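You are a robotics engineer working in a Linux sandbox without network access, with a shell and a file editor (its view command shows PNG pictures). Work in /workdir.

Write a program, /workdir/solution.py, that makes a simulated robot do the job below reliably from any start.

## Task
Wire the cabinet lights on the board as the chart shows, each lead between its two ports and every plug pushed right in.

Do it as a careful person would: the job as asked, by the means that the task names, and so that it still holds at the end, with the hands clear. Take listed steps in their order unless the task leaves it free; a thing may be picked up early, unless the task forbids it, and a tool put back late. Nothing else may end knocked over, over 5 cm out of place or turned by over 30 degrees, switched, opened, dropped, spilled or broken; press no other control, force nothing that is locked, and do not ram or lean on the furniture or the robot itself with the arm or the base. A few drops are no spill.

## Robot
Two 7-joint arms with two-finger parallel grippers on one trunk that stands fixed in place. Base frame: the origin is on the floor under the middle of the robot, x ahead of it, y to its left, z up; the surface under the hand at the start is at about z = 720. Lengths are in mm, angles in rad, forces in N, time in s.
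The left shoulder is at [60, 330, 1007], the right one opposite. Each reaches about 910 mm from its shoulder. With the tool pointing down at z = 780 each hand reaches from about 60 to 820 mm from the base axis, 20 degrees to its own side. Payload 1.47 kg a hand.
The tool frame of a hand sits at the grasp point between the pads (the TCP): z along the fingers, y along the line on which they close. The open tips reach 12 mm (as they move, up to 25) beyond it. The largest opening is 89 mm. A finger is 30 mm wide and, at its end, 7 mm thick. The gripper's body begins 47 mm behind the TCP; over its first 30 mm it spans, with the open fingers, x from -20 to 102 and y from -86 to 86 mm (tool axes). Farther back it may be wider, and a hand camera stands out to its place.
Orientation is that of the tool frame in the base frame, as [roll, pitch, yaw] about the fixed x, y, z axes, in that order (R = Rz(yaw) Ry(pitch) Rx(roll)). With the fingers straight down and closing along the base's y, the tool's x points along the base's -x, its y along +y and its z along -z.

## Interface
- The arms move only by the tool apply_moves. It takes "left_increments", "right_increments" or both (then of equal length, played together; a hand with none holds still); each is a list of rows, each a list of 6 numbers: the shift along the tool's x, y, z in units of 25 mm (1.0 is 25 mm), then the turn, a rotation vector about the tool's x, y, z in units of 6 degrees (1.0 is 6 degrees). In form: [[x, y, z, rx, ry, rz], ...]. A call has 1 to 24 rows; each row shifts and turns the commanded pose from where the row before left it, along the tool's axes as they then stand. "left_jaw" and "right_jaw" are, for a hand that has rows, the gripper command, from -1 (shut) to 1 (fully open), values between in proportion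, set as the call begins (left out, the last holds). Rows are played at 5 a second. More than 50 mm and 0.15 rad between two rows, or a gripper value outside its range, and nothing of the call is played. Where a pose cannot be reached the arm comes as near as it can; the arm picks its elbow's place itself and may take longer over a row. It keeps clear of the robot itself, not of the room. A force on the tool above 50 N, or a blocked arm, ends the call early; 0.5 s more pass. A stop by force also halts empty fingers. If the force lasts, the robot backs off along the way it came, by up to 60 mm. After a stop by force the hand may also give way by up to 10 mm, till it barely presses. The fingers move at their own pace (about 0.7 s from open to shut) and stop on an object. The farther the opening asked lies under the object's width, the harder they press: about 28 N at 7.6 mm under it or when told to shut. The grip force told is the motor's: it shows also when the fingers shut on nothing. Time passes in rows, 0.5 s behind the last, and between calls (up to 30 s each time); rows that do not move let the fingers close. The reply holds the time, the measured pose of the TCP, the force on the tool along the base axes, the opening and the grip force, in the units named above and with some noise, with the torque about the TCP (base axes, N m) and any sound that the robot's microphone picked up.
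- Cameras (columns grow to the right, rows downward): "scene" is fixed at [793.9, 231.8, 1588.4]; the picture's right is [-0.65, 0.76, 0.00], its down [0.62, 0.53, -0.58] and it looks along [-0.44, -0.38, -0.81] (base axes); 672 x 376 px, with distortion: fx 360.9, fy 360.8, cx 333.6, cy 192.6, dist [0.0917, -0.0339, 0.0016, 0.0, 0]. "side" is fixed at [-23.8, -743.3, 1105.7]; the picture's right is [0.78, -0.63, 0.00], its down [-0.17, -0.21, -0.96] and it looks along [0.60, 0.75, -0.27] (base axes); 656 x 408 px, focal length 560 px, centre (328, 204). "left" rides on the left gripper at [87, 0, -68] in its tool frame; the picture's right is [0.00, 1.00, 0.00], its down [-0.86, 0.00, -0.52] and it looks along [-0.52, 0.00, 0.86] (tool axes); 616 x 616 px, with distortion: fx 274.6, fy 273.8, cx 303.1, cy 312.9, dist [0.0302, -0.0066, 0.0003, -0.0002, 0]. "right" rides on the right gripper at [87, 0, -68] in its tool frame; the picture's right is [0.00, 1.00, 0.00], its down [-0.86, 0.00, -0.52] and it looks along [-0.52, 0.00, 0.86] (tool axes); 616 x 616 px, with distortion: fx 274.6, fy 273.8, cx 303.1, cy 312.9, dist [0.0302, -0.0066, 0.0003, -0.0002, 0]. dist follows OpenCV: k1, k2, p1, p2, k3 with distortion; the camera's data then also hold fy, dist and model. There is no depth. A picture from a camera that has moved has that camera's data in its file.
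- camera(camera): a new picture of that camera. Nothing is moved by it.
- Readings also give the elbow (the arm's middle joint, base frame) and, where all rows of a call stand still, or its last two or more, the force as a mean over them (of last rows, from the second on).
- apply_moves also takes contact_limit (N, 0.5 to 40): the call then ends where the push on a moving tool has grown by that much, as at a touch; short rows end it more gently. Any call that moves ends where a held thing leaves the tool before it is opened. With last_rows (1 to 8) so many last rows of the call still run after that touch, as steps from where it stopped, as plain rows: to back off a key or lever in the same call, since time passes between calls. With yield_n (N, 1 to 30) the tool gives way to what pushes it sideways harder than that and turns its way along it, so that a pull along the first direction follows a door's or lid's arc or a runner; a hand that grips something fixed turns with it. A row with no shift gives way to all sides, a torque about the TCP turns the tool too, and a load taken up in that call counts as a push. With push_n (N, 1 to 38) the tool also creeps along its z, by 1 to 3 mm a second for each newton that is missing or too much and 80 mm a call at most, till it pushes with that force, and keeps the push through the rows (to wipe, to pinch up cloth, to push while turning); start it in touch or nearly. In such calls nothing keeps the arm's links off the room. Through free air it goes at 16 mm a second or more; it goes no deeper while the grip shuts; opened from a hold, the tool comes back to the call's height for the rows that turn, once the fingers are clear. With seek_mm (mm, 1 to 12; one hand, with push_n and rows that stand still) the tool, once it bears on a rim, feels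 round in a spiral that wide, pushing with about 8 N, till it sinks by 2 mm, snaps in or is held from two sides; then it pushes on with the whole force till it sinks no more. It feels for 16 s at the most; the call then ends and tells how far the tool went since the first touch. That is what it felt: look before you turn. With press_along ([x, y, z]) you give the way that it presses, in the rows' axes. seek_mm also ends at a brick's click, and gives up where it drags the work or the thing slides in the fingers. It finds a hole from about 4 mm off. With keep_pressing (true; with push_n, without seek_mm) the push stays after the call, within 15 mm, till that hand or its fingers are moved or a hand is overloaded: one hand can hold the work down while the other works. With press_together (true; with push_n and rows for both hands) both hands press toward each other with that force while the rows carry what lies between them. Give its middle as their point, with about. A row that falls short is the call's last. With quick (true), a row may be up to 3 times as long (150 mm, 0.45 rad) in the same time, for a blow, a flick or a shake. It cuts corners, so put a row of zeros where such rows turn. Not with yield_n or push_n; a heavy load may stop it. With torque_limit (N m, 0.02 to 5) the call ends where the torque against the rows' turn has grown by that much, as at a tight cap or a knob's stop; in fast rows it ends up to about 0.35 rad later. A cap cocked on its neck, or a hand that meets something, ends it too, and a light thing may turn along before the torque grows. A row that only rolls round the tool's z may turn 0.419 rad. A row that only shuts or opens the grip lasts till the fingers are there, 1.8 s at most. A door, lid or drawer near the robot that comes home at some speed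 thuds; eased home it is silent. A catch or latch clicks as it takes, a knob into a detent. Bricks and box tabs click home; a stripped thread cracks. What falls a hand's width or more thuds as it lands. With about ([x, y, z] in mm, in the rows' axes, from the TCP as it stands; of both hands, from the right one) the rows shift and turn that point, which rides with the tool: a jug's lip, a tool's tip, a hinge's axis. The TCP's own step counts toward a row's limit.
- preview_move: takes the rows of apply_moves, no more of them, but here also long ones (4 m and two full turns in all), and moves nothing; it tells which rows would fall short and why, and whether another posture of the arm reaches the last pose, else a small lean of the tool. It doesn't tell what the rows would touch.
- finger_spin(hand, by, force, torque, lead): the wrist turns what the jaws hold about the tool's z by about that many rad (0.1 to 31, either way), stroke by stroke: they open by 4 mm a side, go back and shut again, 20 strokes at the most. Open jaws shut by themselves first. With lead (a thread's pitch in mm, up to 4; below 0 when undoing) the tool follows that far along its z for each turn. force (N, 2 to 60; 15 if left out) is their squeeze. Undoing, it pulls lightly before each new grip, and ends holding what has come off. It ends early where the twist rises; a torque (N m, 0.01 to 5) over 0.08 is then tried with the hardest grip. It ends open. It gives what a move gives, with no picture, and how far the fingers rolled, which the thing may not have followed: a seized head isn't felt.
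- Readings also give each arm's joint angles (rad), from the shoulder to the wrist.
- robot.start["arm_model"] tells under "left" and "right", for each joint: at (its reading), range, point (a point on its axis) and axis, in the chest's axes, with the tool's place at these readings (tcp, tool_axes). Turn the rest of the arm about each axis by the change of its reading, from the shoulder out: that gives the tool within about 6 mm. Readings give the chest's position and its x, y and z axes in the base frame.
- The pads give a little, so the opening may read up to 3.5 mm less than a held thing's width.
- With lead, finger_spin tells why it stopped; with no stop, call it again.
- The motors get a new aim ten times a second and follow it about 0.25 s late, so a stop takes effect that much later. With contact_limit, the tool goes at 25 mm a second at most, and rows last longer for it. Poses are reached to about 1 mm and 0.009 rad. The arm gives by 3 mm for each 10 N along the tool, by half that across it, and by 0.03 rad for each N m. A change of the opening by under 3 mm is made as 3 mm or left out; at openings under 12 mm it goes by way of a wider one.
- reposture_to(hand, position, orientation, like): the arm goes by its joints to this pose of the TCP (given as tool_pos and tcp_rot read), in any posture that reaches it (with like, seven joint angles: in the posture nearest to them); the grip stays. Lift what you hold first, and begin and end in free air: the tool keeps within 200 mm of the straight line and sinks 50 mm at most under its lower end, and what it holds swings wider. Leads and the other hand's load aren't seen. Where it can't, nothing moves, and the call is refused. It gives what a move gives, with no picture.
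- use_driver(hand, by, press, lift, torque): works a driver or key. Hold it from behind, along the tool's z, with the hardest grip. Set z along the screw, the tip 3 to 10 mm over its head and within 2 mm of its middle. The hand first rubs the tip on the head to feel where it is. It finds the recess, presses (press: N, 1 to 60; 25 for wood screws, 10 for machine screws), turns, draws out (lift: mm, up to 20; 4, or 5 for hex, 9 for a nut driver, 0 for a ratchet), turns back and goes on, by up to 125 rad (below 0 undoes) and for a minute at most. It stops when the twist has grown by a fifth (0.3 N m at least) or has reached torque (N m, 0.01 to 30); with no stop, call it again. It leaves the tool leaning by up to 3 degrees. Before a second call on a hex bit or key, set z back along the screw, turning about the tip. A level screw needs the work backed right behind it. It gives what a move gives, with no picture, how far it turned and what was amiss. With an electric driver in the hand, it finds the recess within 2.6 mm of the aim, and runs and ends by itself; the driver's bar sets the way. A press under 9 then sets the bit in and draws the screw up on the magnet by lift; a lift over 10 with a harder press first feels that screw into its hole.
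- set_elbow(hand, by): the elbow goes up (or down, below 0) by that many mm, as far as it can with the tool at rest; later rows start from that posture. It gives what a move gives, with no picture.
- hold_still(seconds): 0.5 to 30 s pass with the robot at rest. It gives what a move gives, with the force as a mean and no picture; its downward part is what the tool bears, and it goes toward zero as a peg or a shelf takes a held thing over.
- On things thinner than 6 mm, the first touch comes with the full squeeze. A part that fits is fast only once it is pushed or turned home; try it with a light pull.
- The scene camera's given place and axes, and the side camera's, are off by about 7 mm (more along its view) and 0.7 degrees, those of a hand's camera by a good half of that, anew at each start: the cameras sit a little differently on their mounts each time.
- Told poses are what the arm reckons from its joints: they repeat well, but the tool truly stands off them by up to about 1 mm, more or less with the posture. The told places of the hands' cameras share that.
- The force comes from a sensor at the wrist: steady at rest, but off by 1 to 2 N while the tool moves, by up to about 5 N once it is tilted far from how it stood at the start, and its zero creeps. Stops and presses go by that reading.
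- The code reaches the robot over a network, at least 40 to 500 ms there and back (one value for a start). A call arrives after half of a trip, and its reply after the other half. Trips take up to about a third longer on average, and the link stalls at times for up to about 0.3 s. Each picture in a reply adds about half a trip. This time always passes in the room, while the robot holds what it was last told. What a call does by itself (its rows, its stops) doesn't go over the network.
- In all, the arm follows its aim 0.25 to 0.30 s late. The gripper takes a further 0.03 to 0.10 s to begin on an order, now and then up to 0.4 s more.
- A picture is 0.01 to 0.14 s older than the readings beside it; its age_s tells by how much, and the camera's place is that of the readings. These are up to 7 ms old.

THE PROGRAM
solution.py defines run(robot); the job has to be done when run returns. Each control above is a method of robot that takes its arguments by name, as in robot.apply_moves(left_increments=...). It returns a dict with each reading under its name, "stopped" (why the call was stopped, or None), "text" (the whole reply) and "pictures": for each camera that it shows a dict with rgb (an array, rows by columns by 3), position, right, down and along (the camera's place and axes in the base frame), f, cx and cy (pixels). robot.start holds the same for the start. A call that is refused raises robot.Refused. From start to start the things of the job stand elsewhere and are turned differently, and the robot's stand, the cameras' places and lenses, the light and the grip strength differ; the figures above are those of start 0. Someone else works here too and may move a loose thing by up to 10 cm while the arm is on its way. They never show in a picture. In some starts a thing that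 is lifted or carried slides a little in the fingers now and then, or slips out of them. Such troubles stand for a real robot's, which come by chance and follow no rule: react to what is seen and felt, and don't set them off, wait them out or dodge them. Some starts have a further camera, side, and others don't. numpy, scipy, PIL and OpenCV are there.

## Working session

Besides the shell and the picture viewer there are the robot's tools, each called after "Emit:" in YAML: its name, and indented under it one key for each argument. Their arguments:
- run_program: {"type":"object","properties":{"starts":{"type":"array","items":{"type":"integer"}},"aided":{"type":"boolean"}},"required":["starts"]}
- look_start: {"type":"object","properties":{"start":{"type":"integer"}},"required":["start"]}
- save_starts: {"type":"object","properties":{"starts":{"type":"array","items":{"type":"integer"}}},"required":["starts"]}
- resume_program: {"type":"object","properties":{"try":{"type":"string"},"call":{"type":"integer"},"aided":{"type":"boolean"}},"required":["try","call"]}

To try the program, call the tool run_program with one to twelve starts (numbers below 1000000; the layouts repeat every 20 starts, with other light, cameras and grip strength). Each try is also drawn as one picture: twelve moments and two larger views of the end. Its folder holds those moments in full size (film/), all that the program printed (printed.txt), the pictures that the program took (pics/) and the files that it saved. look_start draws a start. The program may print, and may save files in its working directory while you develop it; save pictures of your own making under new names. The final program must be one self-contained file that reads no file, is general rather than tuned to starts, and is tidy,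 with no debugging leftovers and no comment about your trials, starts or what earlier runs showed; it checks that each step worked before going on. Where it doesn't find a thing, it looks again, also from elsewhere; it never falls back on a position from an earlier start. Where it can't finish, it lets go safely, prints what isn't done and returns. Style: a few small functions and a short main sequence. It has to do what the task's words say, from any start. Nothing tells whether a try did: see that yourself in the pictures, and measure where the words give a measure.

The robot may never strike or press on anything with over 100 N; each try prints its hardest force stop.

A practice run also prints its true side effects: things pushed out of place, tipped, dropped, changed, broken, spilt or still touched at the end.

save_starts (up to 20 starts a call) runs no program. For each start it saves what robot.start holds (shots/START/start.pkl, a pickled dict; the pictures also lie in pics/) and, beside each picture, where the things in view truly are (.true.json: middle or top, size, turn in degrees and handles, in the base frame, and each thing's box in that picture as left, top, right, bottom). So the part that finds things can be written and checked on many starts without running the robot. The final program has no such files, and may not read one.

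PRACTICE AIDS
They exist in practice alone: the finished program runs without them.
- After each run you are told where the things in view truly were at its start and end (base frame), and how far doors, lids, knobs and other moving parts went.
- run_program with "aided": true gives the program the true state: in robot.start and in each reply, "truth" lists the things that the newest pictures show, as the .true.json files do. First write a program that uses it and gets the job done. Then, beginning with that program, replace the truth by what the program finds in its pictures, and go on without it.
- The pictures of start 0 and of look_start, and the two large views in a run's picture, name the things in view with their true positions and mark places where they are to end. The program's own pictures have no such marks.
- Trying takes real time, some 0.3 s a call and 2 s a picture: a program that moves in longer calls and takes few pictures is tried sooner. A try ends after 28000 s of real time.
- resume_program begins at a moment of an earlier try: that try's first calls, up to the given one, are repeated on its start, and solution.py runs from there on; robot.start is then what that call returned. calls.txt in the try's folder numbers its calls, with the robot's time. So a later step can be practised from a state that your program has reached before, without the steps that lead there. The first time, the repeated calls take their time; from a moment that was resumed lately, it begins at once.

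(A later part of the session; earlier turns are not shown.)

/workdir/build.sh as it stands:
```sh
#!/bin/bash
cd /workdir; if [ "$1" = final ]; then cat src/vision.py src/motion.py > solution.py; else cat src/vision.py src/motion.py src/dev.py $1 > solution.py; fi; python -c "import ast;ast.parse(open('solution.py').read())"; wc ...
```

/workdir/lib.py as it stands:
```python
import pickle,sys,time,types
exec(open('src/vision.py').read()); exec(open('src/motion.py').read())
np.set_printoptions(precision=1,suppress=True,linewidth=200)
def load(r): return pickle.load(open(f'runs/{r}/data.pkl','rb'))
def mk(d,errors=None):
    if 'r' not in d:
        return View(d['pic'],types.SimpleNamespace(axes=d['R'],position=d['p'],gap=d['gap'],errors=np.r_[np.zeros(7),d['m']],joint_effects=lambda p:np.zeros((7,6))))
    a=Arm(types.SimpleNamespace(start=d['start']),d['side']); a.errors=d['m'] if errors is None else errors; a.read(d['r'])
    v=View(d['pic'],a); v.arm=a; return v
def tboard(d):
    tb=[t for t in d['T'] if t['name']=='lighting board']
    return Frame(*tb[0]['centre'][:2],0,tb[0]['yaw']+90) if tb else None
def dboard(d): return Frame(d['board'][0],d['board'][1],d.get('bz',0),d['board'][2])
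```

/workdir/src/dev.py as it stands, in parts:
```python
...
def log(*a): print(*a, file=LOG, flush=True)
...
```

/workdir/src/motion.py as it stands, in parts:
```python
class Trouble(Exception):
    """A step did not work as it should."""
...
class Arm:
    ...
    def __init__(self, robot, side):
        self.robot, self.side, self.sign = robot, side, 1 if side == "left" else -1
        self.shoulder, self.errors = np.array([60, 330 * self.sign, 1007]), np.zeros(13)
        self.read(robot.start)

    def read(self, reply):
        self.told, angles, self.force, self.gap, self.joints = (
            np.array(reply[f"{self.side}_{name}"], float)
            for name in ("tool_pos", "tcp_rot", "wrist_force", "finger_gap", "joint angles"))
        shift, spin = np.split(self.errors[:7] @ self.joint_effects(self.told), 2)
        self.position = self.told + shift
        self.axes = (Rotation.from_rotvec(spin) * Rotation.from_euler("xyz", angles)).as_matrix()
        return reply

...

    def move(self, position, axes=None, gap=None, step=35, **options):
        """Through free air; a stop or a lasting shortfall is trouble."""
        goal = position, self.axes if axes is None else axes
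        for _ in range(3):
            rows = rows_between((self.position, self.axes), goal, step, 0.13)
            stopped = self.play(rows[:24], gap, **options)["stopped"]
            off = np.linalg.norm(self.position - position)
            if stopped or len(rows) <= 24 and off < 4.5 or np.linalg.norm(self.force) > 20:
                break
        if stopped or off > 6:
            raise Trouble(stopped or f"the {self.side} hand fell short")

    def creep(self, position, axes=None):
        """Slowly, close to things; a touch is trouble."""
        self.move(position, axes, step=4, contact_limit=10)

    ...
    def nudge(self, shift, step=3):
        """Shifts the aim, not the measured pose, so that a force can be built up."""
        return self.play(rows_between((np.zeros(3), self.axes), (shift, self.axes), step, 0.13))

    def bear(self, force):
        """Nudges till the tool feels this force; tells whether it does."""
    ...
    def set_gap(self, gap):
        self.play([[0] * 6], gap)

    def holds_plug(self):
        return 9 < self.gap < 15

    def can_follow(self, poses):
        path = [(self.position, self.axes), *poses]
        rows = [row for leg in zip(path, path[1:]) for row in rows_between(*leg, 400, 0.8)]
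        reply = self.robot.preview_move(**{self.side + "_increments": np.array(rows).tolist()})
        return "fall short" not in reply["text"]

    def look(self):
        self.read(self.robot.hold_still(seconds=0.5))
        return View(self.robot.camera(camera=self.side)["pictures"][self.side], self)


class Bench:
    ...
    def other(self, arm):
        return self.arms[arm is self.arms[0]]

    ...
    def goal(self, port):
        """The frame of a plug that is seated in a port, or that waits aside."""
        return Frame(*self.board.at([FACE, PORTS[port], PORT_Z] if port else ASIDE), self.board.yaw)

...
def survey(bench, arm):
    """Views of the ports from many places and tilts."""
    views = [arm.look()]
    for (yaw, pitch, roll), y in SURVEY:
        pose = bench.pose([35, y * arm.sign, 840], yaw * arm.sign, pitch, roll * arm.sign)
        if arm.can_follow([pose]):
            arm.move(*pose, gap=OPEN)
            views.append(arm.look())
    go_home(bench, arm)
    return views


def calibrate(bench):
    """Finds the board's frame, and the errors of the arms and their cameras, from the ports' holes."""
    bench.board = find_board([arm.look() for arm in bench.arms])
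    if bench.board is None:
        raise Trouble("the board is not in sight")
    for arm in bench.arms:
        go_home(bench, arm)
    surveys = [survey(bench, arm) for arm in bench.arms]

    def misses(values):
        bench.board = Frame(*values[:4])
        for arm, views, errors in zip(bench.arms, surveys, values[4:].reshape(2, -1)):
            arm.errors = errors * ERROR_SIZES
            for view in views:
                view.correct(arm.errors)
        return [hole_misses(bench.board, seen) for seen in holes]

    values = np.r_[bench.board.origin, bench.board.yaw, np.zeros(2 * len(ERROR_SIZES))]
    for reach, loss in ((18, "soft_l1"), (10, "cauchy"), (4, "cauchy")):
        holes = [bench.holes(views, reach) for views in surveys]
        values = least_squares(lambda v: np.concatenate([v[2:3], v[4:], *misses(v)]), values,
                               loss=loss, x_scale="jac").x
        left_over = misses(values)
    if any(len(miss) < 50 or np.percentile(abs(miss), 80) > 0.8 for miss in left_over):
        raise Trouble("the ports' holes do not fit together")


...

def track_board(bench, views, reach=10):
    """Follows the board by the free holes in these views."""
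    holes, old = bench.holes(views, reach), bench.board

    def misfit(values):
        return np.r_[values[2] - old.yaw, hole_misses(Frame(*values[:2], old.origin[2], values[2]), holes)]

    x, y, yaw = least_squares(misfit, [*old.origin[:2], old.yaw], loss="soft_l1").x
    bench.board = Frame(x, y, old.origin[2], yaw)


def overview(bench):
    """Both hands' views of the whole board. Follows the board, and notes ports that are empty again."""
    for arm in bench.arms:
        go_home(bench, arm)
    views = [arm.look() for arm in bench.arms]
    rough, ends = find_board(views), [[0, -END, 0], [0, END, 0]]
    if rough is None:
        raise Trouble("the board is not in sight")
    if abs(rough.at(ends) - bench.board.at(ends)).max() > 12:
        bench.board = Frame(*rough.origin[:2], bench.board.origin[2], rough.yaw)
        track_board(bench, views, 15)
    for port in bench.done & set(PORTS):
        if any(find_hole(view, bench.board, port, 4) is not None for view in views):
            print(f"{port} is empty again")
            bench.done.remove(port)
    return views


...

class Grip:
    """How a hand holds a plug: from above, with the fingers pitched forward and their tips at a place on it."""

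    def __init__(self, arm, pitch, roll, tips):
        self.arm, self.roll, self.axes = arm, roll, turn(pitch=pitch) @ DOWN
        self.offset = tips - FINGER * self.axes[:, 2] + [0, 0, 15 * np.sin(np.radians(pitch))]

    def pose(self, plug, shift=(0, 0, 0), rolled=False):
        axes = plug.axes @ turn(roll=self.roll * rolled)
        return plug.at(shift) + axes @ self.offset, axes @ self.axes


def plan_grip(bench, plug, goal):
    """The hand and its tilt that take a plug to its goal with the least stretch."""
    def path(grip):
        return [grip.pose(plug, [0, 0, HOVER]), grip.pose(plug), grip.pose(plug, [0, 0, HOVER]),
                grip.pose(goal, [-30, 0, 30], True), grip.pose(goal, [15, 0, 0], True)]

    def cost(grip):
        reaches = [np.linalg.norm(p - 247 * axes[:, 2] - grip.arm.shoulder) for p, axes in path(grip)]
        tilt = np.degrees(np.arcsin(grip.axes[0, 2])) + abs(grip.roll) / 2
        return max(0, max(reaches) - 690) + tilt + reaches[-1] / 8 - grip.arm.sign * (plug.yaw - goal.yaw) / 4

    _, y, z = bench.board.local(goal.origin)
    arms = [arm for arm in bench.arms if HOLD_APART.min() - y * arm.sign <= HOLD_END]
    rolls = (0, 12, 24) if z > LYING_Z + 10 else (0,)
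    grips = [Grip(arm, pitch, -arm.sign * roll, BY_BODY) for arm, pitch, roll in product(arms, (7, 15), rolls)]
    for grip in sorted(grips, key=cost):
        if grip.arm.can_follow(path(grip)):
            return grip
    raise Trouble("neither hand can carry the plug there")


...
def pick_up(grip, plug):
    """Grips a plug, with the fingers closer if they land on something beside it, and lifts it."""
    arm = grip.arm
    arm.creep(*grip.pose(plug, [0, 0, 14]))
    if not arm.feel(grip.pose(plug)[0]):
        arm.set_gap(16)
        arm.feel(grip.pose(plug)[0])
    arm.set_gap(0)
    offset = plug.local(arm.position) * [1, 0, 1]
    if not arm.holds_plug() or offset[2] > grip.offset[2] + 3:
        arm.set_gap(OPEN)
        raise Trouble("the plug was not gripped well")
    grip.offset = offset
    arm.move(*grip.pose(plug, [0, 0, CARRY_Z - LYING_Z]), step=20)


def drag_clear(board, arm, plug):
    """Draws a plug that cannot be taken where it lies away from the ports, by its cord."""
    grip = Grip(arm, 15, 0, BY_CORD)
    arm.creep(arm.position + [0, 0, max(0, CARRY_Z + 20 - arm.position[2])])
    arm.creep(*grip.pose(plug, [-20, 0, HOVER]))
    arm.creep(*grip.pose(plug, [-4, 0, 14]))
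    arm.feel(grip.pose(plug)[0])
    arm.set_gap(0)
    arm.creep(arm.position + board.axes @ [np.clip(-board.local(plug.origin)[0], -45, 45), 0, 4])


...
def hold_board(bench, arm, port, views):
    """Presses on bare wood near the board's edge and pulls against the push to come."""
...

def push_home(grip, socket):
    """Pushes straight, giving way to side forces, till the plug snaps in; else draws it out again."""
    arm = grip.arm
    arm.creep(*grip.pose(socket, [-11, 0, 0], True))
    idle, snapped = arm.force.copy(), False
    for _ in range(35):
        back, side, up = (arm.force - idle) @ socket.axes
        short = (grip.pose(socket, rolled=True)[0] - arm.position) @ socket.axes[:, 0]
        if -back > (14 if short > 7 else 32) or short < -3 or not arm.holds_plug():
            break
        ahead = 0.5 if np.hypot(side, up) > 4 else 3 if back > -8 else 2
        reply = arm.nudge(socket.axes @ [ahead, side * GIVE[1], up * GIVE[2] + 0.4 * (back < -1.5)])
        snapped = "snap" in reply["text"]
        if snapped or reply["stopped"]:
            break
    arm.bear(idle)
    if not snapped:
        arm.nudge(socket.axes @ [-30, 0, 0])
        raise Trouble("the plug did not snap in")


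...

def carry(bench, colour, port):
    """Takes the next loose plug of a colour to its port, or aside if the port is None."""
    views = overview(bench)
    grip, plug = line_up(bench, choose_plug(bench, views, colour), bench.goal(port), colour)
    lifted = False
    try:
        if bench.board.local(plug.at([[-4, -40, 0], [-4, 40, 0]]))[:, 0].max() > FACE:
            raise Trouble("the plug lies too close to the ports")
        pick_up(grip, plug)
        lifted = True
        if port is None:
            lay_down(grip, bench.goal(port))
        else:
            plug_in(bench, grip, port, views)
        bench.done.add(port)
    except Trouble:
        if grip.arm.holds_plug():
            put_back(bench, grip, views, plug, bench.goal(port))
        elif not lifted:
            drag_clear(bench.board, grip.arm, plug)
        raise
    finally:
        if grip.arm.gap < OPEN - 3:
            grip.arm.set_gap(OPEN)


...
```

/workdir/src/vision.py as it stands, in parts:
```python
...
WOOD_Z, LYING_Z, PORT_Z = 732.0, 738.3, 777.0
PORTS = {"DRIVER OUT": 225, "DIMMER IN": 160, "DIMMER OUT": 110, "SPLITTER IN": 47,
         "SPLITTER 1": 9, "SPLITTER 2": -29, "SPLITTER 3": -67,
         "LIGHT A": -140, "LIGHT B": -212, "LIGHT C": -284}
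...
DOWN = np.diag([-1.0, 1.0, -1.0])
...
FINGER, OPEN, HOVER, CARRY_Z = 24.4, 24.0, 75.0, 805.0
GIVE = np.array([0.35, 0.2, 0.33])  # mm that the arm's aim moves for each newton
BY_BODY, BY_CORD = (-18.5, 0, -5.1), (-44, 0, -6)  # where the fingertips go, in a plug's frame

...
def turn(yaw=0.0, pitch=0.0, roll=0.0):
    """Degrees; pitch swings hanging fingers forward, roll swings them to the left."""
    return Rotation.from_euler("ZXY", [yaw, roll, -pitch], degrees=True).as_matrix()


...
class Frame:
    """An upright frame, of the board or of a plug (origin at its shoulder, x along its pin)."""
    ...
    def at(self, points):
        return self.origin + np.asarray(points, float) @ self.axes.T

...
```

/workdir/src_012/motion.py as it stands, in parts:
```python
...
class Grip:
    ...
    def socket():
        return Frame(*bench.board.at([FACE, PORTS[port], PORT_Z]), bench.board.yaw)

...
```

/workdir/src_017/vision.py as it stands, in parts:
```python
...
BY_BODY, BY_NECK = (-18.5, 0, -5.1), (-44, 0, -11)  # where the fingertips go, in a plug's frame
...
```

```bash
cd /workdir && python - <<'E'
s=open('src/motion.py').read(); v=open('src/vision.py').read()
def sub(a,b):
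    global s
    assert s.count(a)==1,a
    s=s.replace(a,b)
sub('''    def move(self, position, axes=None, gap=None, step=35, **options):''','''    def move(self, position, axes=None, gap=None, step=35, slack=6, **options):''')
sub("np.linalg.norm(self.force) > 20:","np.linalg.norm(self.force) > 10:")
sub("if stopped or off > 6:","if stopped or off > slack:")
sub("            arm.move(*pose, gap=OPEN)\n","            arm.move(*pose, gap=OPEN, slack=50)\n")
sub('''    if bench.board is None:
        raise Trouble("the board is not in sight")
''','''    if bench.board is None:
        for arm in bench.arms:
            arm.move(arm.position + [15, 0, 35])
        raise Trouble("the board is not in sight")
''')
sub('''    if rough is None:
        raise Trouble("the board is not in sight")
    if abs(rough.at(ends)''','''    if rough and abs(rough.at(ends)''')
sub("def track_board(bench, views, reach=10):","def track_board(bench, views, reach=12):")
a=s.index('class Grip'); b=s.index('def plan_grip')
s=s[:a]+'''class Grip:
    """How a hand holds a plug: from above, with the fingers pitched forward and their tips at a place on it."""

    def __init__(self, arm, pitch, roll, tips):
        self.arm, self.roll, self.axes = arm, roll, turn(pitch=pitch) @ DOWN
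        self.offset = tips - FINGER * self.axes[:, 2] + [0, 0, 15 * np.sin(np.radians(pitch))]

    def pose(self, plug, shift=(0, 0, 0), rolled=False):
        axes = plug.axes @ turn(roll=self.roll * rolled)
        return plug.at(shift) + axes @ self.offset, axes @ self.axes

    def short_of(self, socket):
        """How far the hand still has to go to seat the plug."""
        return (self.pose(socket, rolled=True)[0] - self.arm.position) @ socket.axes[:, 0]


'''+s[b:]
a=s.index('def push_home'); b=s.index('def carry')
s=s[:a]+'''def push(grip, socket):
    """Pushes straight, giving way to side forces, till the plug snaps in or slides in the fingers; True if it snaps."""
    arm, idle, snapped, firm = grip.arm, grip.arm.force.copy(), False, -np.inf
    for _ in range(35):
        back, side, up = (arm.force - idle) @ socket.axes
        short = grip.short_of(socket)
        firm = max(firm, short) if back < -17 else firm
        if back < -33 or short < max(firm - 4, -6):
            break
        ahead = 0.5 if np.hypot(side, up) > 4 else 3 if back > -8 else 2
        reply = arm.nudge(socket.axes @ [ahead, side * GIVE[1], up * GIVE[2] + 0.4 * (back < -1.5)])
        snapped = "snap" in reply["text"]
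        if snapped or reply["stopped"]:
            break
    arm.bear(idle)
    return snapped


def push_home(grip, socket):
    """Seats the plug, from behind its body if the grip alone is too weak; else draws it out again."""
    arm, behind = grip.arm, Grip(grip.arm, 0, grip.roll, BY_NECK)
    arm.creep(*grip.pose(socket, [-11, 0, 0], True))
    snapped = arm.holds_plug() and push(grip, socket)
    halfway = not snapped and arm.holds_plug() and grip.short_of(socket) < 3
    if halfway and arm.can_follow([behind.pose(socket, rolled=True)]):
        arm.set_gap(OPEN)
        arm.creep(*behind.pose(socket, [-6, 0, 0], True))
        arm.set_gap(0)
        grip.offset, grip.axes = behind.offset, behind.axes
        snapped = push(grip, socket)
    if not snapped:
        arm.nudge(socket.axes @ [-35, 0, 0])
        raise Trouble("the plug did not snap in")


def plug_in(bench, grip, port, views):
    arm, holder = grip.arm, bench.other(grip.arm)
    arm.move(*grip.pose(bench.goal(port), [-35, 0, CARRY_Z - PORT_Z], True), step=20)
    arm.creep(*grip.pose(bench.goal(port), [-33, 0, 0], True))
    try:
        hold_board(bench, holder, port, views)
        track_board(bench, [arm.look()])
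        push_home(grip, bench.goal(port))
        arm.set_gap(OPEN)
    finally:
        holder.nudge(bench.board.axes @ [14, 0, 24])


'''+s[b:]
sub("return 9 < self.gap < 15","return 6 < self.gap < 15")
sub("    if not arm.holds_plug() or offset[2] > grip.offset[2] + 3:","    if not 10 < arm.gap < 15 or offset[2] > grip.offset[2] + 3:")
sub("    arm.creep(arm.position + [0, 0, max(0, CARRY_Z + 20 - arm.position[2])])\n    arm.creep(*grip.pose(plug, [-20, 0, HOVER]))\n","    arm.creep(np.r_[arm.position[:2], 835])\n    arm.creep(*grip.pose(plug, [-20, 0, HOVER]))\n")
v=v.replace("BY_BODY, BY_CORD = (-18.5, 0, -5.1), (-44, 0, -6)  # where the fingertips go, in a plug's frame","BY_BODY, BY_NECK, BY_CORD = (-18.5, 0, -5.1), (-44, 0, -11), (-55, 0, -6)  # the fingertips' place on a plug")
open('src/motion.py','w').write(s); open('src/vision.py','w').write(v)
E
cat > src/faults.py <<'E'

# ---- injected faults ----
FAULTS = {p: ['weak'] for p in PORTS}
_plug_in, _push_home, _push = plug_in, push_home, push
def plug_in(bench, grip, port, views):
    f = STATE['fault'] = FAULTS[port].pop(0) if FAULTS.get(port) else ''
    log('FAULT', f)
    if f.startswith('drop'):
        grip.arm.move(*grip.pose(bench.goal(port), [min(-35, int(f[4:])), 0, CARRY_Z - PORT_Z], True), step=20)
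        if f != 'drop-60': grip.arm.creep(*grip.pose(bench.goal(port), [int(f[4:]), 0, 0], True))
        grip.arm.set_gap(OPEN); raise Trouble('dropped')
    _plug_in(bench, grip, port, views)
def push_home(grip, socket):
    _push_home(grip, Frame(*socket.at([0, 5.5, 0]), socket.yaw) if STATE['fault'] == 'miss' else socket)
def push(grip, socket):
    if STATE['fault'] != 'weak': return _push(grip, socket)
    STATE['fault'] = ''; arm = grip.arm; nudge = arm.nudge; f0 = arm.force.copy()
    def weak(shift, step=3):
        if (f0 - arm.force) @ socket.axes[:, 0] > 13.5 and shift @ socket.axes[:, 0] > 0:
            log('WEAK'); grip.short_of = lambda s: grip.__dict__.pop('short_of') and 0
            return dict(text='', stopped='weak')
        return nudge(shift, step)
    arm.nudge = weak
    try: return _push(grip, socket)
    finally: del arm.nudge
E
./build.sh src/faults.py
```

```text
760 solution.py
```

Emit:
run_program:
  starts: [221,131,200,210]
  aided: true

```text
start 221: the program ran to its end; ended at 1265 s after 862 calls; force stops 0; side effects: none; picture: runs/023_start221/film.png
truly, at the start (base frame, mm): red lead middle [604.0, 192.0, 735.0]; red plug middle [678.0, 223.0, 738.0], turned -93.0 degrees; red plug middle [674.0, 153.0, 738.0], turned -93.0 degrees; yellow lead middle [597.0, 82.0, 735.0]; yellow plug middle [672.0, 113.0, 738.0], turned -93.0 degrees; yellow plug middle [668.0, 43.0, 738.0], turned -93.0 degrees; blue lead middle [542.0, -305.0, 735.0]; blue plug middle [652.0, -237.0, 738.0], turned -93.0 degrees; blue plug middle [643.0, -386.0, 738.0], turned -93.0 degrees; green lead middle [567.0, -146.0, 735.0]; green plug middle [659.0, -107.0, 738.0], turned -93.0 degrees; green plug middle [654.0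, -197.0, 738.0], turned -93.0 degrees; black lead middle [591.0, -28.0, 735.0]; black plug middle [665.0, 3.0, 738.0], turned -93.0 degrees; black plug middle [661.0, -67.0, 738.0], turned -93.0 degrees
truly, at the end (base frame, mm): red lead middle [625.0, 108.0, 769.0]; red plug middle [700.0, 135.0, 777.0], turned -95.0 degrees; red plug middle [695.0, 70.0, 777.0], turned -94.0 degrees; yellow lead middle [617.0, -6.0, 769.0]; yellow plug middle [692.0, 20.0, 777.0], turned -95.0 degrees; yellow plug middle [687.0, -43.0, 777.0], turned -94.0 degrees; blue lead middle [596.0, -221.0, 760.0]; blue plug middle [683.0, -81.0, 777.0], turned -94.0 degrees; blue plug middle [660.0, -372.0, 777.0], turned -96.0 degrees; green lead middle [597.0, -204.0, 756.0]; green plug middle [680.0, -119.0, 776.0], turned -93.0 degrees; green plug middle [665.0, -300.0, 776.0], turned -96.0 degrees; black lead middle [603.0, -187.0, 768.0]; black plug middle [677.0, -156.0, 777.0], turned -95.0 degrees; black plug middle [672.0, -229.0, 777.0], turned -95.0 degrees; lighting board middle [622.0, -85.0, 767.0], turned -95.0 degrees
carry: the plug did not snap in
carry: the plug did not snap in
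carry: the plug did not snap in
carry: the plug did not snap in
carry: the plug did not snap in
All leads are plugged in.

start 131: the program ran to its end; ended at 1409 s after 1036 calls; force stops 0; side effects: none; picture: runs/023_start131/film.png
truly, at the start (base frame, mm): red lead middle [597.0, 363.0, 735.0]; red plug middle [669.0, 398.0, 738.0], turned -89.0 degrees; red plug middle [670.0, 328.0, 738.0], turned -89.0 degrees; yellow lead middle [598.0, 253.0, 735.0]; yellow plug middle [670.0, 288.0, 738.0], turned -89.0 degrees; yellow plug middle [671.0, 218.0, 738.0], turned -89.0 degrees; blue lead middle [570.0, -138.0, 735.0]; blue plug middle [675.0, -62.0, 738.0], turned -89.0 degrees; blue plug middle [677.0, -212.0, 738.0], turned -89.0 degrees; green lead middle [584.0, 22.0, 735.0]; green plug middle [673.0, 68.0, 738.0], turned -89.0 degrees; green plug middle [674.0, -22.0, 738.0], turned -89.0 degrees; black lead middle [600.0, 142.0, 735.0]; black plug middle [672.0, 178.0, 738.0], turned -89.0 degrees; black plug middle [673.0, 108.0, 738.0], turned -89.0 degrees; lighting board middle [646.0, 93.0, 767.0], turned -89.0 degrees
truly, at the end (base frame, mm): red lead middle [617.0, 290.0, 771.0]; red plug middle [689.0, 324.0, 778.0], turned -89.0 degrees; red plug middle [690.0, 258.0, 777.0], turned -89.0 degrees; yellow lead middle [618.0, 176.0, 769.0]; yellow plug middle [689.0, 209.0, 777.0], turned -90.0 degrees; yellow plug middle [691.0, 145.0, 777.0], turned -89.0 degrees; blue lead middle [617.0, -41.0, 763.0]; blue plug middle [692.0, 107.0, 777.0], turned -88.0 degrees; blue plug middle [696.0, -185.0, 777.0], turned -91.0 degrees; green lead middle [616.0, -23.0, 759.0]; green plug middle [691.0, 69.0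, 777.0], turned -88.0 degrees; green plug middle [695.0, -113.0, 777.0], turned -91.0 degrees; black lead middle [621.0, -7.0, 759.0]; black plug middle [692.0, 31.0, 776.0], turned -90.0 degrees; black plug middle [688.0, -41.0, 774.0], turned -93.0 degrees; lighting board middle [631.0, 98.0, 767.0], turned -89.0 degrees
carry: the plug did not snap in
carry: stopped in row 8 (left hand): the force on the tool changed by as much as was asked; the commanded pose now lies on the row's line, as far along as the tool got
carry: stopped in row 4 (right hand): the force on the tool changed by as much as was asked; the commanded pose now lies on the row's line, as far along as the tool got
carry: stopped in row 14 (right hand): the force on the tool changed by as much as was asked; the commanded pose now lies on the row's line, as far along as the tool got
carry: stopped in row 16 (right hand): the force on the tool changed by as much as was asked; the commanded pose now lies on the row's line, as far along as the tool got
carry: the plug did not snap in
carry: the left hand fell short
carry: the left hand fell short
carry: the left hand fell short
carry: the left hand fell short
Not done: black in LIGHT A

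start 200: the program ran to its end; ended at 1025 s after 679 calls; force stops 0; side effects: none; picture: runs/023_start200/film.png
truly, at the start (base frame, mm): red lead middle [420.0, 201.0, 735.0]; red plug middle [492.0, 237.0, 738.0], turned -89.0 degrees; red plug middle [493.0, 167.0, 738.0], turned -89.0 degrees; yellow lead middle [422.0, 91.0, 735.0]; yellow plug middle [494.0, 127.0, 738.0], turned -89.0 degrees; yellow plug middle [495.0, 57.0, 738.0], turned -89.0 degrees; blue lead middle [396.0, -300.0, 735.0]; blue plug middle [501.0, -223.0, 738.0], turned -89.0 degrees; blue plug middle [503.0, -373.0, 738.0], turned -89.0 degrees; green lead middle [410.0, -140.0, 735.0]; green plug middle [498.0, -93.0, 738.0], turned -89.0 degrees; green plug middle [500.0, -183.0, 738.0], turned -89.0 degrees; black lead middle [424.0, -19.0, 735.0]; black plug middle [496.0, 17.0, 738.0], turned -89.0 degrees; black plug middle [497.0, -53.0, 738.0], turned -89.0 degrees; lighting board middle [470.0, -69.0, 767.0], turned -89.0 degrees
truly, at the end (base frame, mm): red lead middle [456.0, 123.0, 771.0]; red plug middle [527.0, 159.0, 778.0], turned -85.0 degrees; red plug middle [530.0, 95.0, 777.0], turned -88.0 degrees; yellow lead middle [460.0, 11.0, 768.0]; yellow plug middle [532.0, 45.0, 777.0], turned -89.0 degrees; yellow plug middle [533.0, -18.0, 777.0], turned -88.0 degrees; blue lead middle [464.0, -205.0, 760.0]; blue plug middle [535.0, -57.0, 777.0], turned -87.0 degrees; blue plug middle [546.0, -349.0, 777.0], turned -89.0 degrees; green lead middle [463.0, -189.0, 757.0]; green plug middle [536.0, -95.0, 777.0], turned -87.0 degrees; green plug middle [542.0, -277.0, 776.0], turned -89.0 degrees; black lead middle [467.0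, -172.0, 768.0]; black plug middle [537.0, -132.0, 777.0], turned -89.0 degrees; black plug middle [540.0, -205.0, 777.0], turned -88.0 degrees; lighting board middle [475.0, -67.0, 767.0], turned -88.0 degrees
carry: the plug did not snap in
All leads are plugged in.

start 210: the program ran to its end; ended at 760 s after 644 calls; force stops 0; side effects: none; picture: runs/023_start210/film.png
truly, at the start (base frame, mm): red lead middle [407.0, 162.0, 735.0]; red plug middle [482.0, 193.0, 738.0], turned -94.0 degrees; red plug middle [477.0, 123.0, 738.0], turned -93.0 degrees; yellow lead middle [400.0, 53.0, 735.0]; yellow plug middle [475.0, 83.0, 738.0], turned -94.0 degrees; yellow plug middle [470.0, 13.0, 738.0], turned -93.0 degrees; blue lead middle [343.0, -335.0, 735.0]; blue plug middle [453.0, -267.0, 738.0], turned -94.0 degrees; blue plug middle [444.0, -416.0, 738.0], turned -94.0 degrees; green lead middle [369.0, -176.0, 735.0]; green plug middle [461.0, -137.0, 738.0], turned -94.0 degrees; green plug middle [456.0, -227.0, 738.0], turned -94.0 degrees; black lead middle [394.0, -57.0, 735.0]; black plug middle [468.0, -27.0, 738.0], turned -94.0 degrees; black plug middle [464.0, -97.0, 738.0], turned -93.0 degrees; lighting board middle [436.0, -110.0, 767.0], turned -94.0 degrees
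truly, at the end (base frame, mm): red lead middle [435.0, 82.0, 769.0]; red plug middle [509.0, 110.0, 777.0], turned -93.0 degrees; red plug middle [505.0, 45.0, 777.0], turned -92.0 degrees; yellow lead middle [428.0, -31.0, 769.0]; yellow plug middle [502.0, -4.0, 777.0], turned -94.0 degrees; yellow plug middle [498.0, -67.0, 777.0], turned -93.0 degrees; blue lead middle [410.0, -248.0, 760.0]; blue plug middle [496.0, -106.0, 777.0], turned -92.0 degrees; blue plug middle [479.0, -397.0, 777.0], turned -95.0 degrees; green lead middle [412.0, -230.0, 757.0]; green plug middle [494.0, -143.0, 777.0], turned -92.0 degrees; green plug middle [483.0, -325.0, 777.0], turned -95.0 degrees; black lead middle [417.0, -214.0, 768.0]; black plug middle [491.0, -181.0, 777.0], turned -94.0 degrees; black plug middle [487.0, -254.0, 777.0], turned -93.0 degrees; lighting board middle [435.0, -110.0, 767.0], turned -93.0 degrees
All leads are plugged in.
```

```bash
cd /workdir && cat > t33.py <<'E'
"""each push: force and travel"""
import sys,re,numpy as np
for R in sys.argv[1:]:
    print('==',R[5:]); cur=None
    for l in open(R+'/log.txt'):
        if l.startswith('<< plan_grip'): g=l[13].upper()+'/'.join(re.findall(r'-?\d+',l))
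        if l.startswith('>> plug_in'): port=l[11:].strip()
        if l.startswith('>> push_home'): cur=[[]]; note=''
        elif cur is None: continue
        elif l.startswith('WEAK'): cur.append([])
        elif ' preview ' in l and 'every row' not in l: note+=' unreachable'
        elif ' F [' in l:
            F=[float(x) for x in re.search(r' F \[(.*?)\]',l).group(1).split()]; cur[-1].append((-F[0],float(re.search(r' g ([\d.]+)',l).group(1))))
            if 'stopped' in l: note+=' '+l.split()[0]+' stop'
        elif l.startswith('<< push_home'):
            if len(cur)>1 or 'False' in l: print(port,g,[f'{max(c)[0]:.0f}N g{max(c)[1]:.0f}' for c in cur if c],l[13:].strip(),note)
            cur=None
E
python t33.py runs/023_*
```

```text
== 023_start131
LIGHT C R7/0 ['17N g12', '29N g7'] True 
LIGHT B R7/0 ['14N g12', '23N g8'] True 
LIGHT A L7/-24 ['14N g12', '36N g8'] False 
LIGHT A R7/0 ['1N g12'] False  #404 stop
LIGHT A R7/0 ['0N g12'] False  #464 stop
SPLITTER 3 R7/12 ['13N g12', '22N g8'] True 
SPLITTER 1 R15/12 ['15N g12', '34N g8'] False 
DIMMER OUT L7/0 ['15N g12', '15N g8'] True 
DRIVER OUT L7/0 ['16N g12', '17N g7'] True 
== 023_start200
LIGHT B R7/0 ['14N g12', '18N g8'] True 
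LIGHT A R7/0 ['14N g12', '32N g8'] False 
SPLITTER 2 L7/0 ['14N g12', '28N g7'] True 
SPLITTER 1 R7/0 ['15N g12', '17N g7'] True 
DRIVER OUT L7/0 ['15N g12', '17N g7'] True 
== 023_start210
LIGHT C R7/0 ['15N g12', '22N g7'] True 
LIGHT B R7/0 ['18N g12', '21N g7'] True 
LIGHT A R7/0 ['16N g12', '26N g7'] True 
SPLITTER 2 R7/0 ['15N g12', '15N g7'] True 
SPLITTER IN R7/0 ['15N g12', '15N g7'] True 
DIMMER OUT L7/0 ['14N g12', '20N g7'] True 
DIMMER IN L7/0 ['14N g12', '10N g8'] True 
== 023_start221
LIGHT C R7/0 ['15N g13', '33N g8'] False 
LIGHT B R7/0 ['14N g13', '12N g7'] True 
LIGHT A R7/0 ['15N g13', '33N g8'] False 
SPLITTER 3 R7/0 ['17N g12', '35N g8'] False 
SPLITTER 2 R7/0 ['14N g13', '32N g8'] False 
SPLITTER 1 R7/0 ['14N g12', '32N g7'] False 
```

```bash
cd /workdir && f(){ awk -v k=$2 '/^WEAK/{c++} c==k&&m<'$3'{print;m++}' runs/$1/log.txt | grep -v preview | sed -E 's/  +/ /g; s/\[ /[/g; s/g ([0-9.]+) \[[^]]*\] \[[^]]*\]/g \1/; s/ [0-9]+s app//' | cut -c1-75; }; paste <(f 023_start221 1 26) <(f 023_start131 3 26) | column -t -s$'\t'
```

```text
bash: column: command not found
```

```bash
cd /workdir && f(){ awk -v k=$2 '/^WEAK/{c++} c==k&&m<'$3'{print;m++}' runs/$1/log.txt | grep -v preview | sed -E 's/  +/ /g; s/\[ /[/g; s/g ([0-9.]+) \[[^]]*\] \[[^]]*\]/g \1/; s/ [0-9]+s app//; s/^#[0-9]+ //' | cut -c1-70; }; paste <(f 023_start221 1 27) <(f 023_start131 3 27)
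```

```text
WEAK	WEAK
r [49.3 -283. 797.8] F [-2.2 2. -5.8] g 12.6	l [47.5 -131.5 796.3] F [-0.9 -3.8 -4.1] g 12.4
r [49.1 -283. 797.7] F [-0.5 2.2 -4.1] g 12.6	l [47.5 -131.6 796.2] F [-2. -1.9 -2.7] g 12.4
r [49.1 -283. 797.7] F [-4.7 1.5 -1.6] g 12.6	l [48.8 -130.6 797.5] F [0.2 -0.2 0. ] g 24.0
r [49.1 -283.1 797.5] F [1.9 2. -3.5] g 12.6	l [25.4 -135. 789.4] F [0. -0.3 0. ] g 24.0
r [49. -283. 797.4] F [-1.1 0.3 2.3] g 12.6	l [24.1 -135.2 789.6] F [-0.9 -1.2 0.1] g 7.6
r [48.8 -282.8 795.8] F [-0.1 0.1 -0.3] g 24.1	l [24.2 -136. 788.9] F [-8.4 1.2 0.9] g 7.6
r [26. -282.7 790.6] F [-0.1 -0.1 -0.2] g 24.1	l [24.3 -136.4 788.1] F [-11.2 0.9 0.7] g 7.6
r [25.6 -282.1 791.1] F [0.2 0.8 -0.3] g 7.8	l [24.4 -136.7 787.9] F [-14.4 0.9 0.4] g 7.6
r [25.7 -282.3 790.9] F [-6.5 1.2 1.2] g 7.8	l [24.8 -137.1 787.9] F [-17.6 1.3 0.9] g 7.6
r [25.8 -282.5 789.6] F [-12.3 1. 0.7] g 7.8	l [24.9 -137.5 788.1] F [-21. 1.3 0.4] g 7.6
r [26.1 -282.7 789.2] F [-17.6 1.6 1.3] g 7.8	l [24.9 -137.7 787.9] F [-22.6 1.7 1.1] g 7.6
r [26.2 -282.6 789.2] F [-19.5 1.2 1.1] g 7.8	l [25.1 -138. 787.9] F [-25.3 1.7 0.7] g 7.6
r [26.5 -282.9 788.7] F [-24. 0.8 1. ] g 7.8	l [25.5 -138.3 787.8] F [-28.5 1.4 0.5] g 7.6
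r [26.9 -283.3 788.3] F [-26.3 2. -0.4] g 7.8	l [26.5 -138.7 787.8] F [-30. 1. -0.8] g 7.6
r [27.5 -283.1 788.3] F [-30.1 1.4 1. ] g 8.1	l [27. -138.8 787.8] F [-33.6 2.3 0.4] g 7.9
r [28. -283.4 788.1] F [-32.8 2.2 -0.7] g 8.1	l [27.1 -138.5 787.5] F [-35.5 1.4 -0.3] g 7.9
r [28. -283.9 789.6] F [-17.6 1.5 -2.6] g 8.1	l [31.2 -133.5 790.7] F [-16.7 -1.3 -0.6] g 7.9 heard: snap
r [27.8 -284.4 792. ] F [-5.2 1.2 -2.4] g 8.1	l [31.1 -133.1 790.6] F [-4.6 -6. -4.5] g 7.9
r [27.4 -284.4 793.1] F [-2.3 1.4 -3. ] g 8.1	l [31. -132.9 790.5] F [-4. -4.7 -2.7] g 7.9
r [-5.9 -284.1 794.8] F [0.1 0.3 -0.7] g 2.2	l [30.9 -132.9 790.5] F [-2.9 -4.6 -1.9] g 7.9
<< push_home False	l [30.9 -132.9 790.4] F [-1.1 -5.1 -2.5] g 7.9
!! push_home Trouble('the plug did not snap in')	l [30.9 -132.9 790.4] F [-3.7 -2.3 -0.1] g 7.9
l [-124.2 -113.6 757.6] F [-2.5 0. 3.1] g 0.0	l [14.7 -127.8 793.1] F [29.6 -10.9 -7.1] g 2.4
!! plug_in Trouble('the plug did not snap in')	<< push_home False
r [-6. -284.1 794.8] F [0.3 0.2 -0.4] g 24.1	!! push_home Trouble('the plug did not snap in')
```

```bash
cd /workdir && python - <<'E'
s=open('src/motion.py').read()
def sub(a,b):
    global s
    assert s.count(a)==1,a
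    s=s.replace(a,b)
a=s.index('def push(grip'); b=s.index('def push_home')
s=s[:a]+'''def push(grip, socket):
    """Pushes straight, giving way to side forces, till the plug snaps in or slides in the fingers; True if it snaps."""
    arm = grip.arm
    idle, snaps, firm = arm.force, arm.snaps, -np.inf
    for _ in range(35):
        force, short = (arm.force - idle) @ socket.axes, grip.short_of(socket)
        if force[0] > -5:
            line = arm.position
        elif force[0] < -17:
            firm = max(firm, short)
        if arm.snaps > snaps or force[0] < -33 or short < max(firm - 4, -6):
            break
        _, side, up = force * GIVE + 0.7 * (line - arm.position) @ socket.axes
        ahead = 0.5 if np.hypot(*force[1:]) > 4 else 3 if force[0] > -8 else 2
        if arm.nudge(socket.axes @ [ahead, side, up + 0.4 * (force[0] < -1.5)])["stopped"]:
            break
    arm.bear(idle)
    return arm.snaps > snaps


'''+s[b:]
sub('''        self.shoulder, self.errors = np.array([60, 330 * self.sign, 1007]), np.zeros(13)
''','''        self.shoulder, self.errors, self.snaps = np.array([60, 330 * self.sign, 1007]), np.zeros(13), 0
''')
sub('''        self.position = self.told + shift
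''','''        self.position = self.told + shift
        self.snaps += "snap" in reply["text"]
''')
open('src/motion.py','w').write(s)
f=open('src/faults.py').read()
f=f.replace("FAULTS = {p: ['weak'] for p in PORTS}","""FAULTS = {}
def choose_faults(board):
    if board.origin[0] > 600: return {p: ['weak'] for p in PORTS}
    kinds = ['drop-33', 'miss', 'drop-33', 'drop-60', 'drop-33'] if board.origin[0] < 500 else ['miss', 'drop-33', 'drop-18', 'drop-33', 'miss']
    return {p: [kinds[k % 5]] for k, p in enumerate(PORTS)}""").replace("    f = STATE['fault'] =","    if not FAULTS: FAULTS.update(choose_faults(bench.board))\n    f = STATE['fault'] =")
open('src/faults.py','w').write(f)
E
sed -i "s/self.snaps += \"snap\" in reply\[\"text\"\]/self.snaps += \"snap\" in reply[\"text\"]/" src/motion.py; sed -i "s/a=Arm(types.SimpleNamespace(start=d\['start'\]),d\['side'\]); a.errors=d\['m'\] if errors is None else errors; a.read(d\['r'\])/a=Arm(types.SimpleNamespace(start={**d['start'],'text':''}),d['side']); a.errors=d['m'] if errors is None else errors; a.read({**d['r'],'text':''})/" lib.py; python -c "
import pickle; s=pickle.load(open('shots/300/start.pkl','rb')); print('text' in s, 'snap' in s['text'], len(s['text']))"; grep -h -o "heard: [a-z, ]*" runs/0*/log.txt | sort | uniq -c; ./build.sh src/faults.py
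```

```text
True False 697
      9 heard: pop
      1 heard: pop stopped in row 
    319 heard: snap
      1 heard: snap stops so far
      5 heard: thud
768 solution.py
```

Emit:
run_program:
  starts: [221,131,200,215]
  aided: true

```text
start 221: the program ran to its end; ended at 879 s after 614 calls; force stops 0; side effects: none; picture: runs/024_start221/film.png
truly, at the start (base frame, mm): red lead middle [604.0, 192.0, 735.0]; red plug middle [678.0, 223.0, 738.0], turned -93.0 degrees; red plug middle [674.0, 153.0, 738.0], turned -93.0 degrees; yellow lead middle [597.0, 82.0, 735.0]; yellow plug middle [672.0, 113.0, 738.0], turned -93.0 degrees; yellow plug middle [668.0, 43.0, 738.0], turned -93.0 degrees; blue lead middle [542.0, -305.0, 735.0]; blue plug middle [652.0, -237.0, 738.0], turned -93.0 degrees; blue plug middle [643.0, -386.0, 738.0], turned -93.0 degrees; green lead middle [567.0, -146.0, 735.0]; green plug middle [659.0, -107.0, 738.0], turned -93.0 degrees; green plug middle [654.0, -197.0, 738.0], turned -93.0 degrees; black lead middle [591.0, -28.0, 735.0]; black plug middle [665.0, 3.0, 738.0], turned -93.0 degrees; black plug middle [661.0, -67.0, 738.0], turned -93.0 degrees
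truly, at the end (base frame, mm): red lead middle [631.0, 112.0, 769.0]; red plug middle [705.0, 141.0, 777.0], turned -93.0 degrees; red plug middle [701.0, 76.0, 777.0], turned -93.0 degrees; yellow lead middle [625.0, -2.0, 768.0]; yellow plug middle [699.0, 26.0, 777.0], turned -94.0 degrees; yellow plug middle [695.0, -37.0, 777.0], turned -93.0 degrees; blue lead middle [609.0, -217.0, 760.0]; blue plug middle [694.0, -75.0, 777.0], turned -92.0 degrees; blue plug middle [677.0, -367.0, 777.0], turned -95.0 degrees; green lead middle [610.0, -201.0, 757.0]; green plug middle [691.0, -114.0, 777.0], turned -92.0 degrees; green plug middle [680.0, -295.0, 776.0], turned -95.0 degrees; black lead middle [615.0, -184.0, 768.0]; black plug middle [688.0, -151.0, 777.0], turned -94.0 degrees; black plug middle [685.0, -224.0, 777.0], turned -93.0 degrees; lighting board middle [632.0, -81.0, 767.0], turned -93.0 degrees
All leads are plugged in.

start 131: the program ran to its end; ended at 822 s after 638 calls; force stops 0; side effects: none; picture: runs/024_start131/film.png
truly, at the start (base frame, mm): red lead middle [597.0, 363.0, 735.0]; red plug middle [669.0, 398.0, 738.0], turned -89.0 degrees; red plug middle [670.0, 328.0, 738.0], turned -89.0 degrees; yellow lead middle [598.0, 253.0, 735.0]; yellow plug middle [670.0, 288.0, 738.0], turned -89.0 degrees; yellow plug middle [671.0, 218.0, 738.0], turned -89.0 degrees; blue lead middle [570.0, -138.0, 735.0]; blue plug middle [675.0, -62.0, 738.0], turned -89.0 degrees; blue plug middle [677.0, -212.0, 738.0], turned -89.0 degrees; green lead middle [584.0, 22.0, 735.0]; green plug middle [673.0, 68.0, 738.0], turned -89.0 degrees; green plug middle [674.0, -22.0, 738.0], turned -89.0 degrees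; black lead middle [600.0, 142.0, 735.0]; black plug middle [672.0, 178.0, 738.0], turned -89.0 degrees; black plug middle [673.0, 108.0, 738.0], turned -89.0 degrees; lighting board middle [646.0, 93.0, 767.0], turned -89.0 degrees
truly, at the end (base frame, mm): red lead middle [631.0, 286.0, 771.0]; red plug middle [703.0, 319.0, 778.0], turned -89.0 degrees; red plug middle [703.0, 254.0, 777.0], turned -89.0 degrees; yellow lead middle [632.0, 171.0, 769.0]; yellow plug middle [703.0, 204.0, 777.0], turned -90.0 degrees; yellow plug middle [705.0, 141.0, 777.0], turned -89.0 degrees; blue lead middle [630.0, -45.0, 760.0]; blue plug middle [705.0, 102.0, 777.0], turned -87.0 degrees; blue plug middle [708.0, -190.0, 777.0], turned -91.0 degrees; green lead middle [630.0, -28.0, 757.0]; green plug middle [705.0, 64.0, 776.0], turned -88.0 degrees; green plug middle [707.0, -118.0, 776.0], turned -91.0 degrees; black lead middle [635.0, -12.0, 768.0]; black plug middle [705.0, 27.0, 776.0], turned -90.0 degrees; black plug middle [707.0, -46.0, 777.0], turned -89.0 degrees; lighting board middle [644.0, 93.0, 767.0], turned -89.0 degrees
All leads are plugged in.

start 200: the program ran to its end; ended at 1283 s after 821 calls; force stops 0; side effects: none; picture: runs/024_start200/film.png
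truly, at the start (base frame, mm): red lead middle [420.0, 201.0, 735.0]; red plug middle [492.0, 237.0, 738.0], turned -89.0 degrees; red plug middle [493.0, 167.0, 738.0], turned -89.0 degrees; yellow lead middle [422.0, 91.0, 735.0]; yellow plug middle [494.0, 127.0, 738.0], turned -89.0 degrees; yellow plug middle [495.0, 57.0, 738.0], turned -89.0 degrees; blue lead middle [396.0, -300.0, 735.0]; blue plug middle [501.0, -223.0, 738.0], turned -89.0 degrees; blue plug middle [503.0, -373.0, 738.0], turned -89.0 degrees; green lead middle [410.0, -140.0, 735.0]; green plug middle [498.0, -93.0, 738.0], turned -89.0 degrees; green plug middle [500.0, -183.0, 738.0], turned -89.0 degrees; black lead middle [424.0, -19.0, 735.0]; black plug middle [496.0, 17.0, 738.0], turned -89.0 degrees; black plug middle [497.0, -53.0, 738.0], turned -89.0 degrees; lighting board middle [470.0, -69.0, 767.0], turned -89.0 degrees
truly, at the end (base frame, mm): red lead middle [455.0, 124.0, 769.0]; red plug middle [527.0, 157.0, 777.0], turned -89.0 degrees; red plug middle [528.0, 92.0, 777.0], turned -89.0 degrees; yellow lead middle [457.0, 9.0, 769.0]; yellow plug middle [529.0, 42.0, 777.0], turned -89.0 degrees; yellow plug middle [530.0, -21.0, 777.0], turned -89.0 degrees; blue lead middle [459.0, -207.0, 754.0]; blue plug middle [531.0, -59.0, 777.0], turned -88.0 degrees; blue plug middle [536.0, -351.0, 777.0], turned -91.0 degrees; green lead middle [455.0, -191.0, 761.0]; green plug middle [531.0, -97.0, 777.0], turned -88.0 degrees; green plug middle [535.0, -279.0, 777.0], turned -90.0 degrees; black lead middle [461.0, -173.0, 768.0]; black plug middle [531.0, -135.0, 777.0], turned -89.0 degrees; black plug middle [534.0, -208.0, 777.0], turned -89.0 degrees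; lighting board middle [470.0, -69.0, 767.0], turned -89.0 degrees
carry: dropped
carry: dropped
carry: dropped
carry: the plug did not snap in
carry: dropped
carry: dropped
carry: dropped
carry: dropped
carry: the plug did not snap in
carry: dropped
All leads are plugged in.

start 215: the program ran to its end; ended at 1565 s after 1283 calls; force stops 0; side effects: none; picture: runs/024_start215/film.png
truly, at the start (base frame, mm): red lead middle [526.0, 290.0, 735.0]; red plug middle [598.0, 325.0, 738.0], turned -89.0 degrees; red plug middle [599.0, 255.0, 738.0], turned -89.0 degrees; yellow lead middle [527.0, 180.0, 735.0]; yellow plug middle [599.0, 215.0, 738.0], turned -89.0 degrees; yellow plug middle [600.0, 145.0, 738.0], turned -89.0 degrees; blue lead middle [499.0, -211.0, 735.0]; blue plug middle [603.0, -135.0, 738.0], turned -89.0 degrees; blue plug middle [605.0, -285.0, 738.0], turned -89.0 degrees; green lead middle [513.0, -51.0, 735.0]; green plug middle [602.0, -5.0, 738.0], turned -89.0 degrees; green plug middle [603.0, -95.0, 738.0], turned -89.0 degrees; black lead middle [528.0, 70.0, 735.0]; black plug middle [600.0, 105.0, 738.0], turned -89.0 degrees; black plug middle [601.0, 35.0, 738.0], turned -89.0 degrees; lighting board middle [574.0, 20.0, 767.0], turned -89.0 degrees
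truly, at the end (base frame, mm): red lead middle [563.0, 212.0, 768.0]; red plug middle [635.0, 247.0, 777.0], turned -89.0 degrees; red plug middle [636.0, 182.0, 777.0], turned -89.0 degrees; yellow lead middle [565.0, 98.0, 768.0]; yellow plug middle [636.0, 132.0, 777.0], turned -90.0 degrees; yellow plug middle [638.0, 69.0, 777.0], turned -89.0 degrees; blue lead middle [567.0, -118.0, 758.0]; blue plug middle [638.0, 31.0, 776.0], turned -88.0 degrees; blue plug middle [645.0, -262.0, 777.0], turned -90.0 degrees; green lead middle [571.0, -103.0, 752.0]; green plug middle [639.0, -7.0, 777.0], turned -89.0 degrees; green plug middle [644.0, -190.0, 777.0], turned -90.0 degrees; black lead middle [571.0, -84.0, 763.0]; black plug middle [640.0, -45.0, 778.0], turned -88.0 degrees; black plug middle [642.0, -118.0, 777.0], turned -89.0 degrees; lighting board middle [578.0, 21.0, 767.0], turned -89.0 degrees
carry: the plug did not snap in
carry: dropped
carry: dropped
carry: the black plug is no longer where it was
carry: the black plug is no longer where it was
carry: the black plug is no longer where it was
carry: the black plug is no longer where it was
carry: the black plug is no longer where it was
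carry: the black plug is no longer where it was
carry: the black plug is no longer where it was
carry: the plug did not snap in
carry: the plug did not snap in
carry: the plug did not snap in
carry: stopped in row 13 (left hand): the force on the tool changed by as much as was asked; the commanded pose now lies on the row's line, as far along as the tool got
carry: dropped
carry: dropped
carry: dropped
carry: the plug did not snap in
carry: stopped in row 5 (left hand): the force on the tool changed by as much as was asked; the commanded pose now lies on the row's line, as far along as the tool got
carry: stopped in row 4 (right hand): the force on the tool changed by as much as was asked; the commanded pose now lies on the row's line, as far along as the tool got
carry: dropped
All leads are plugged in.
```

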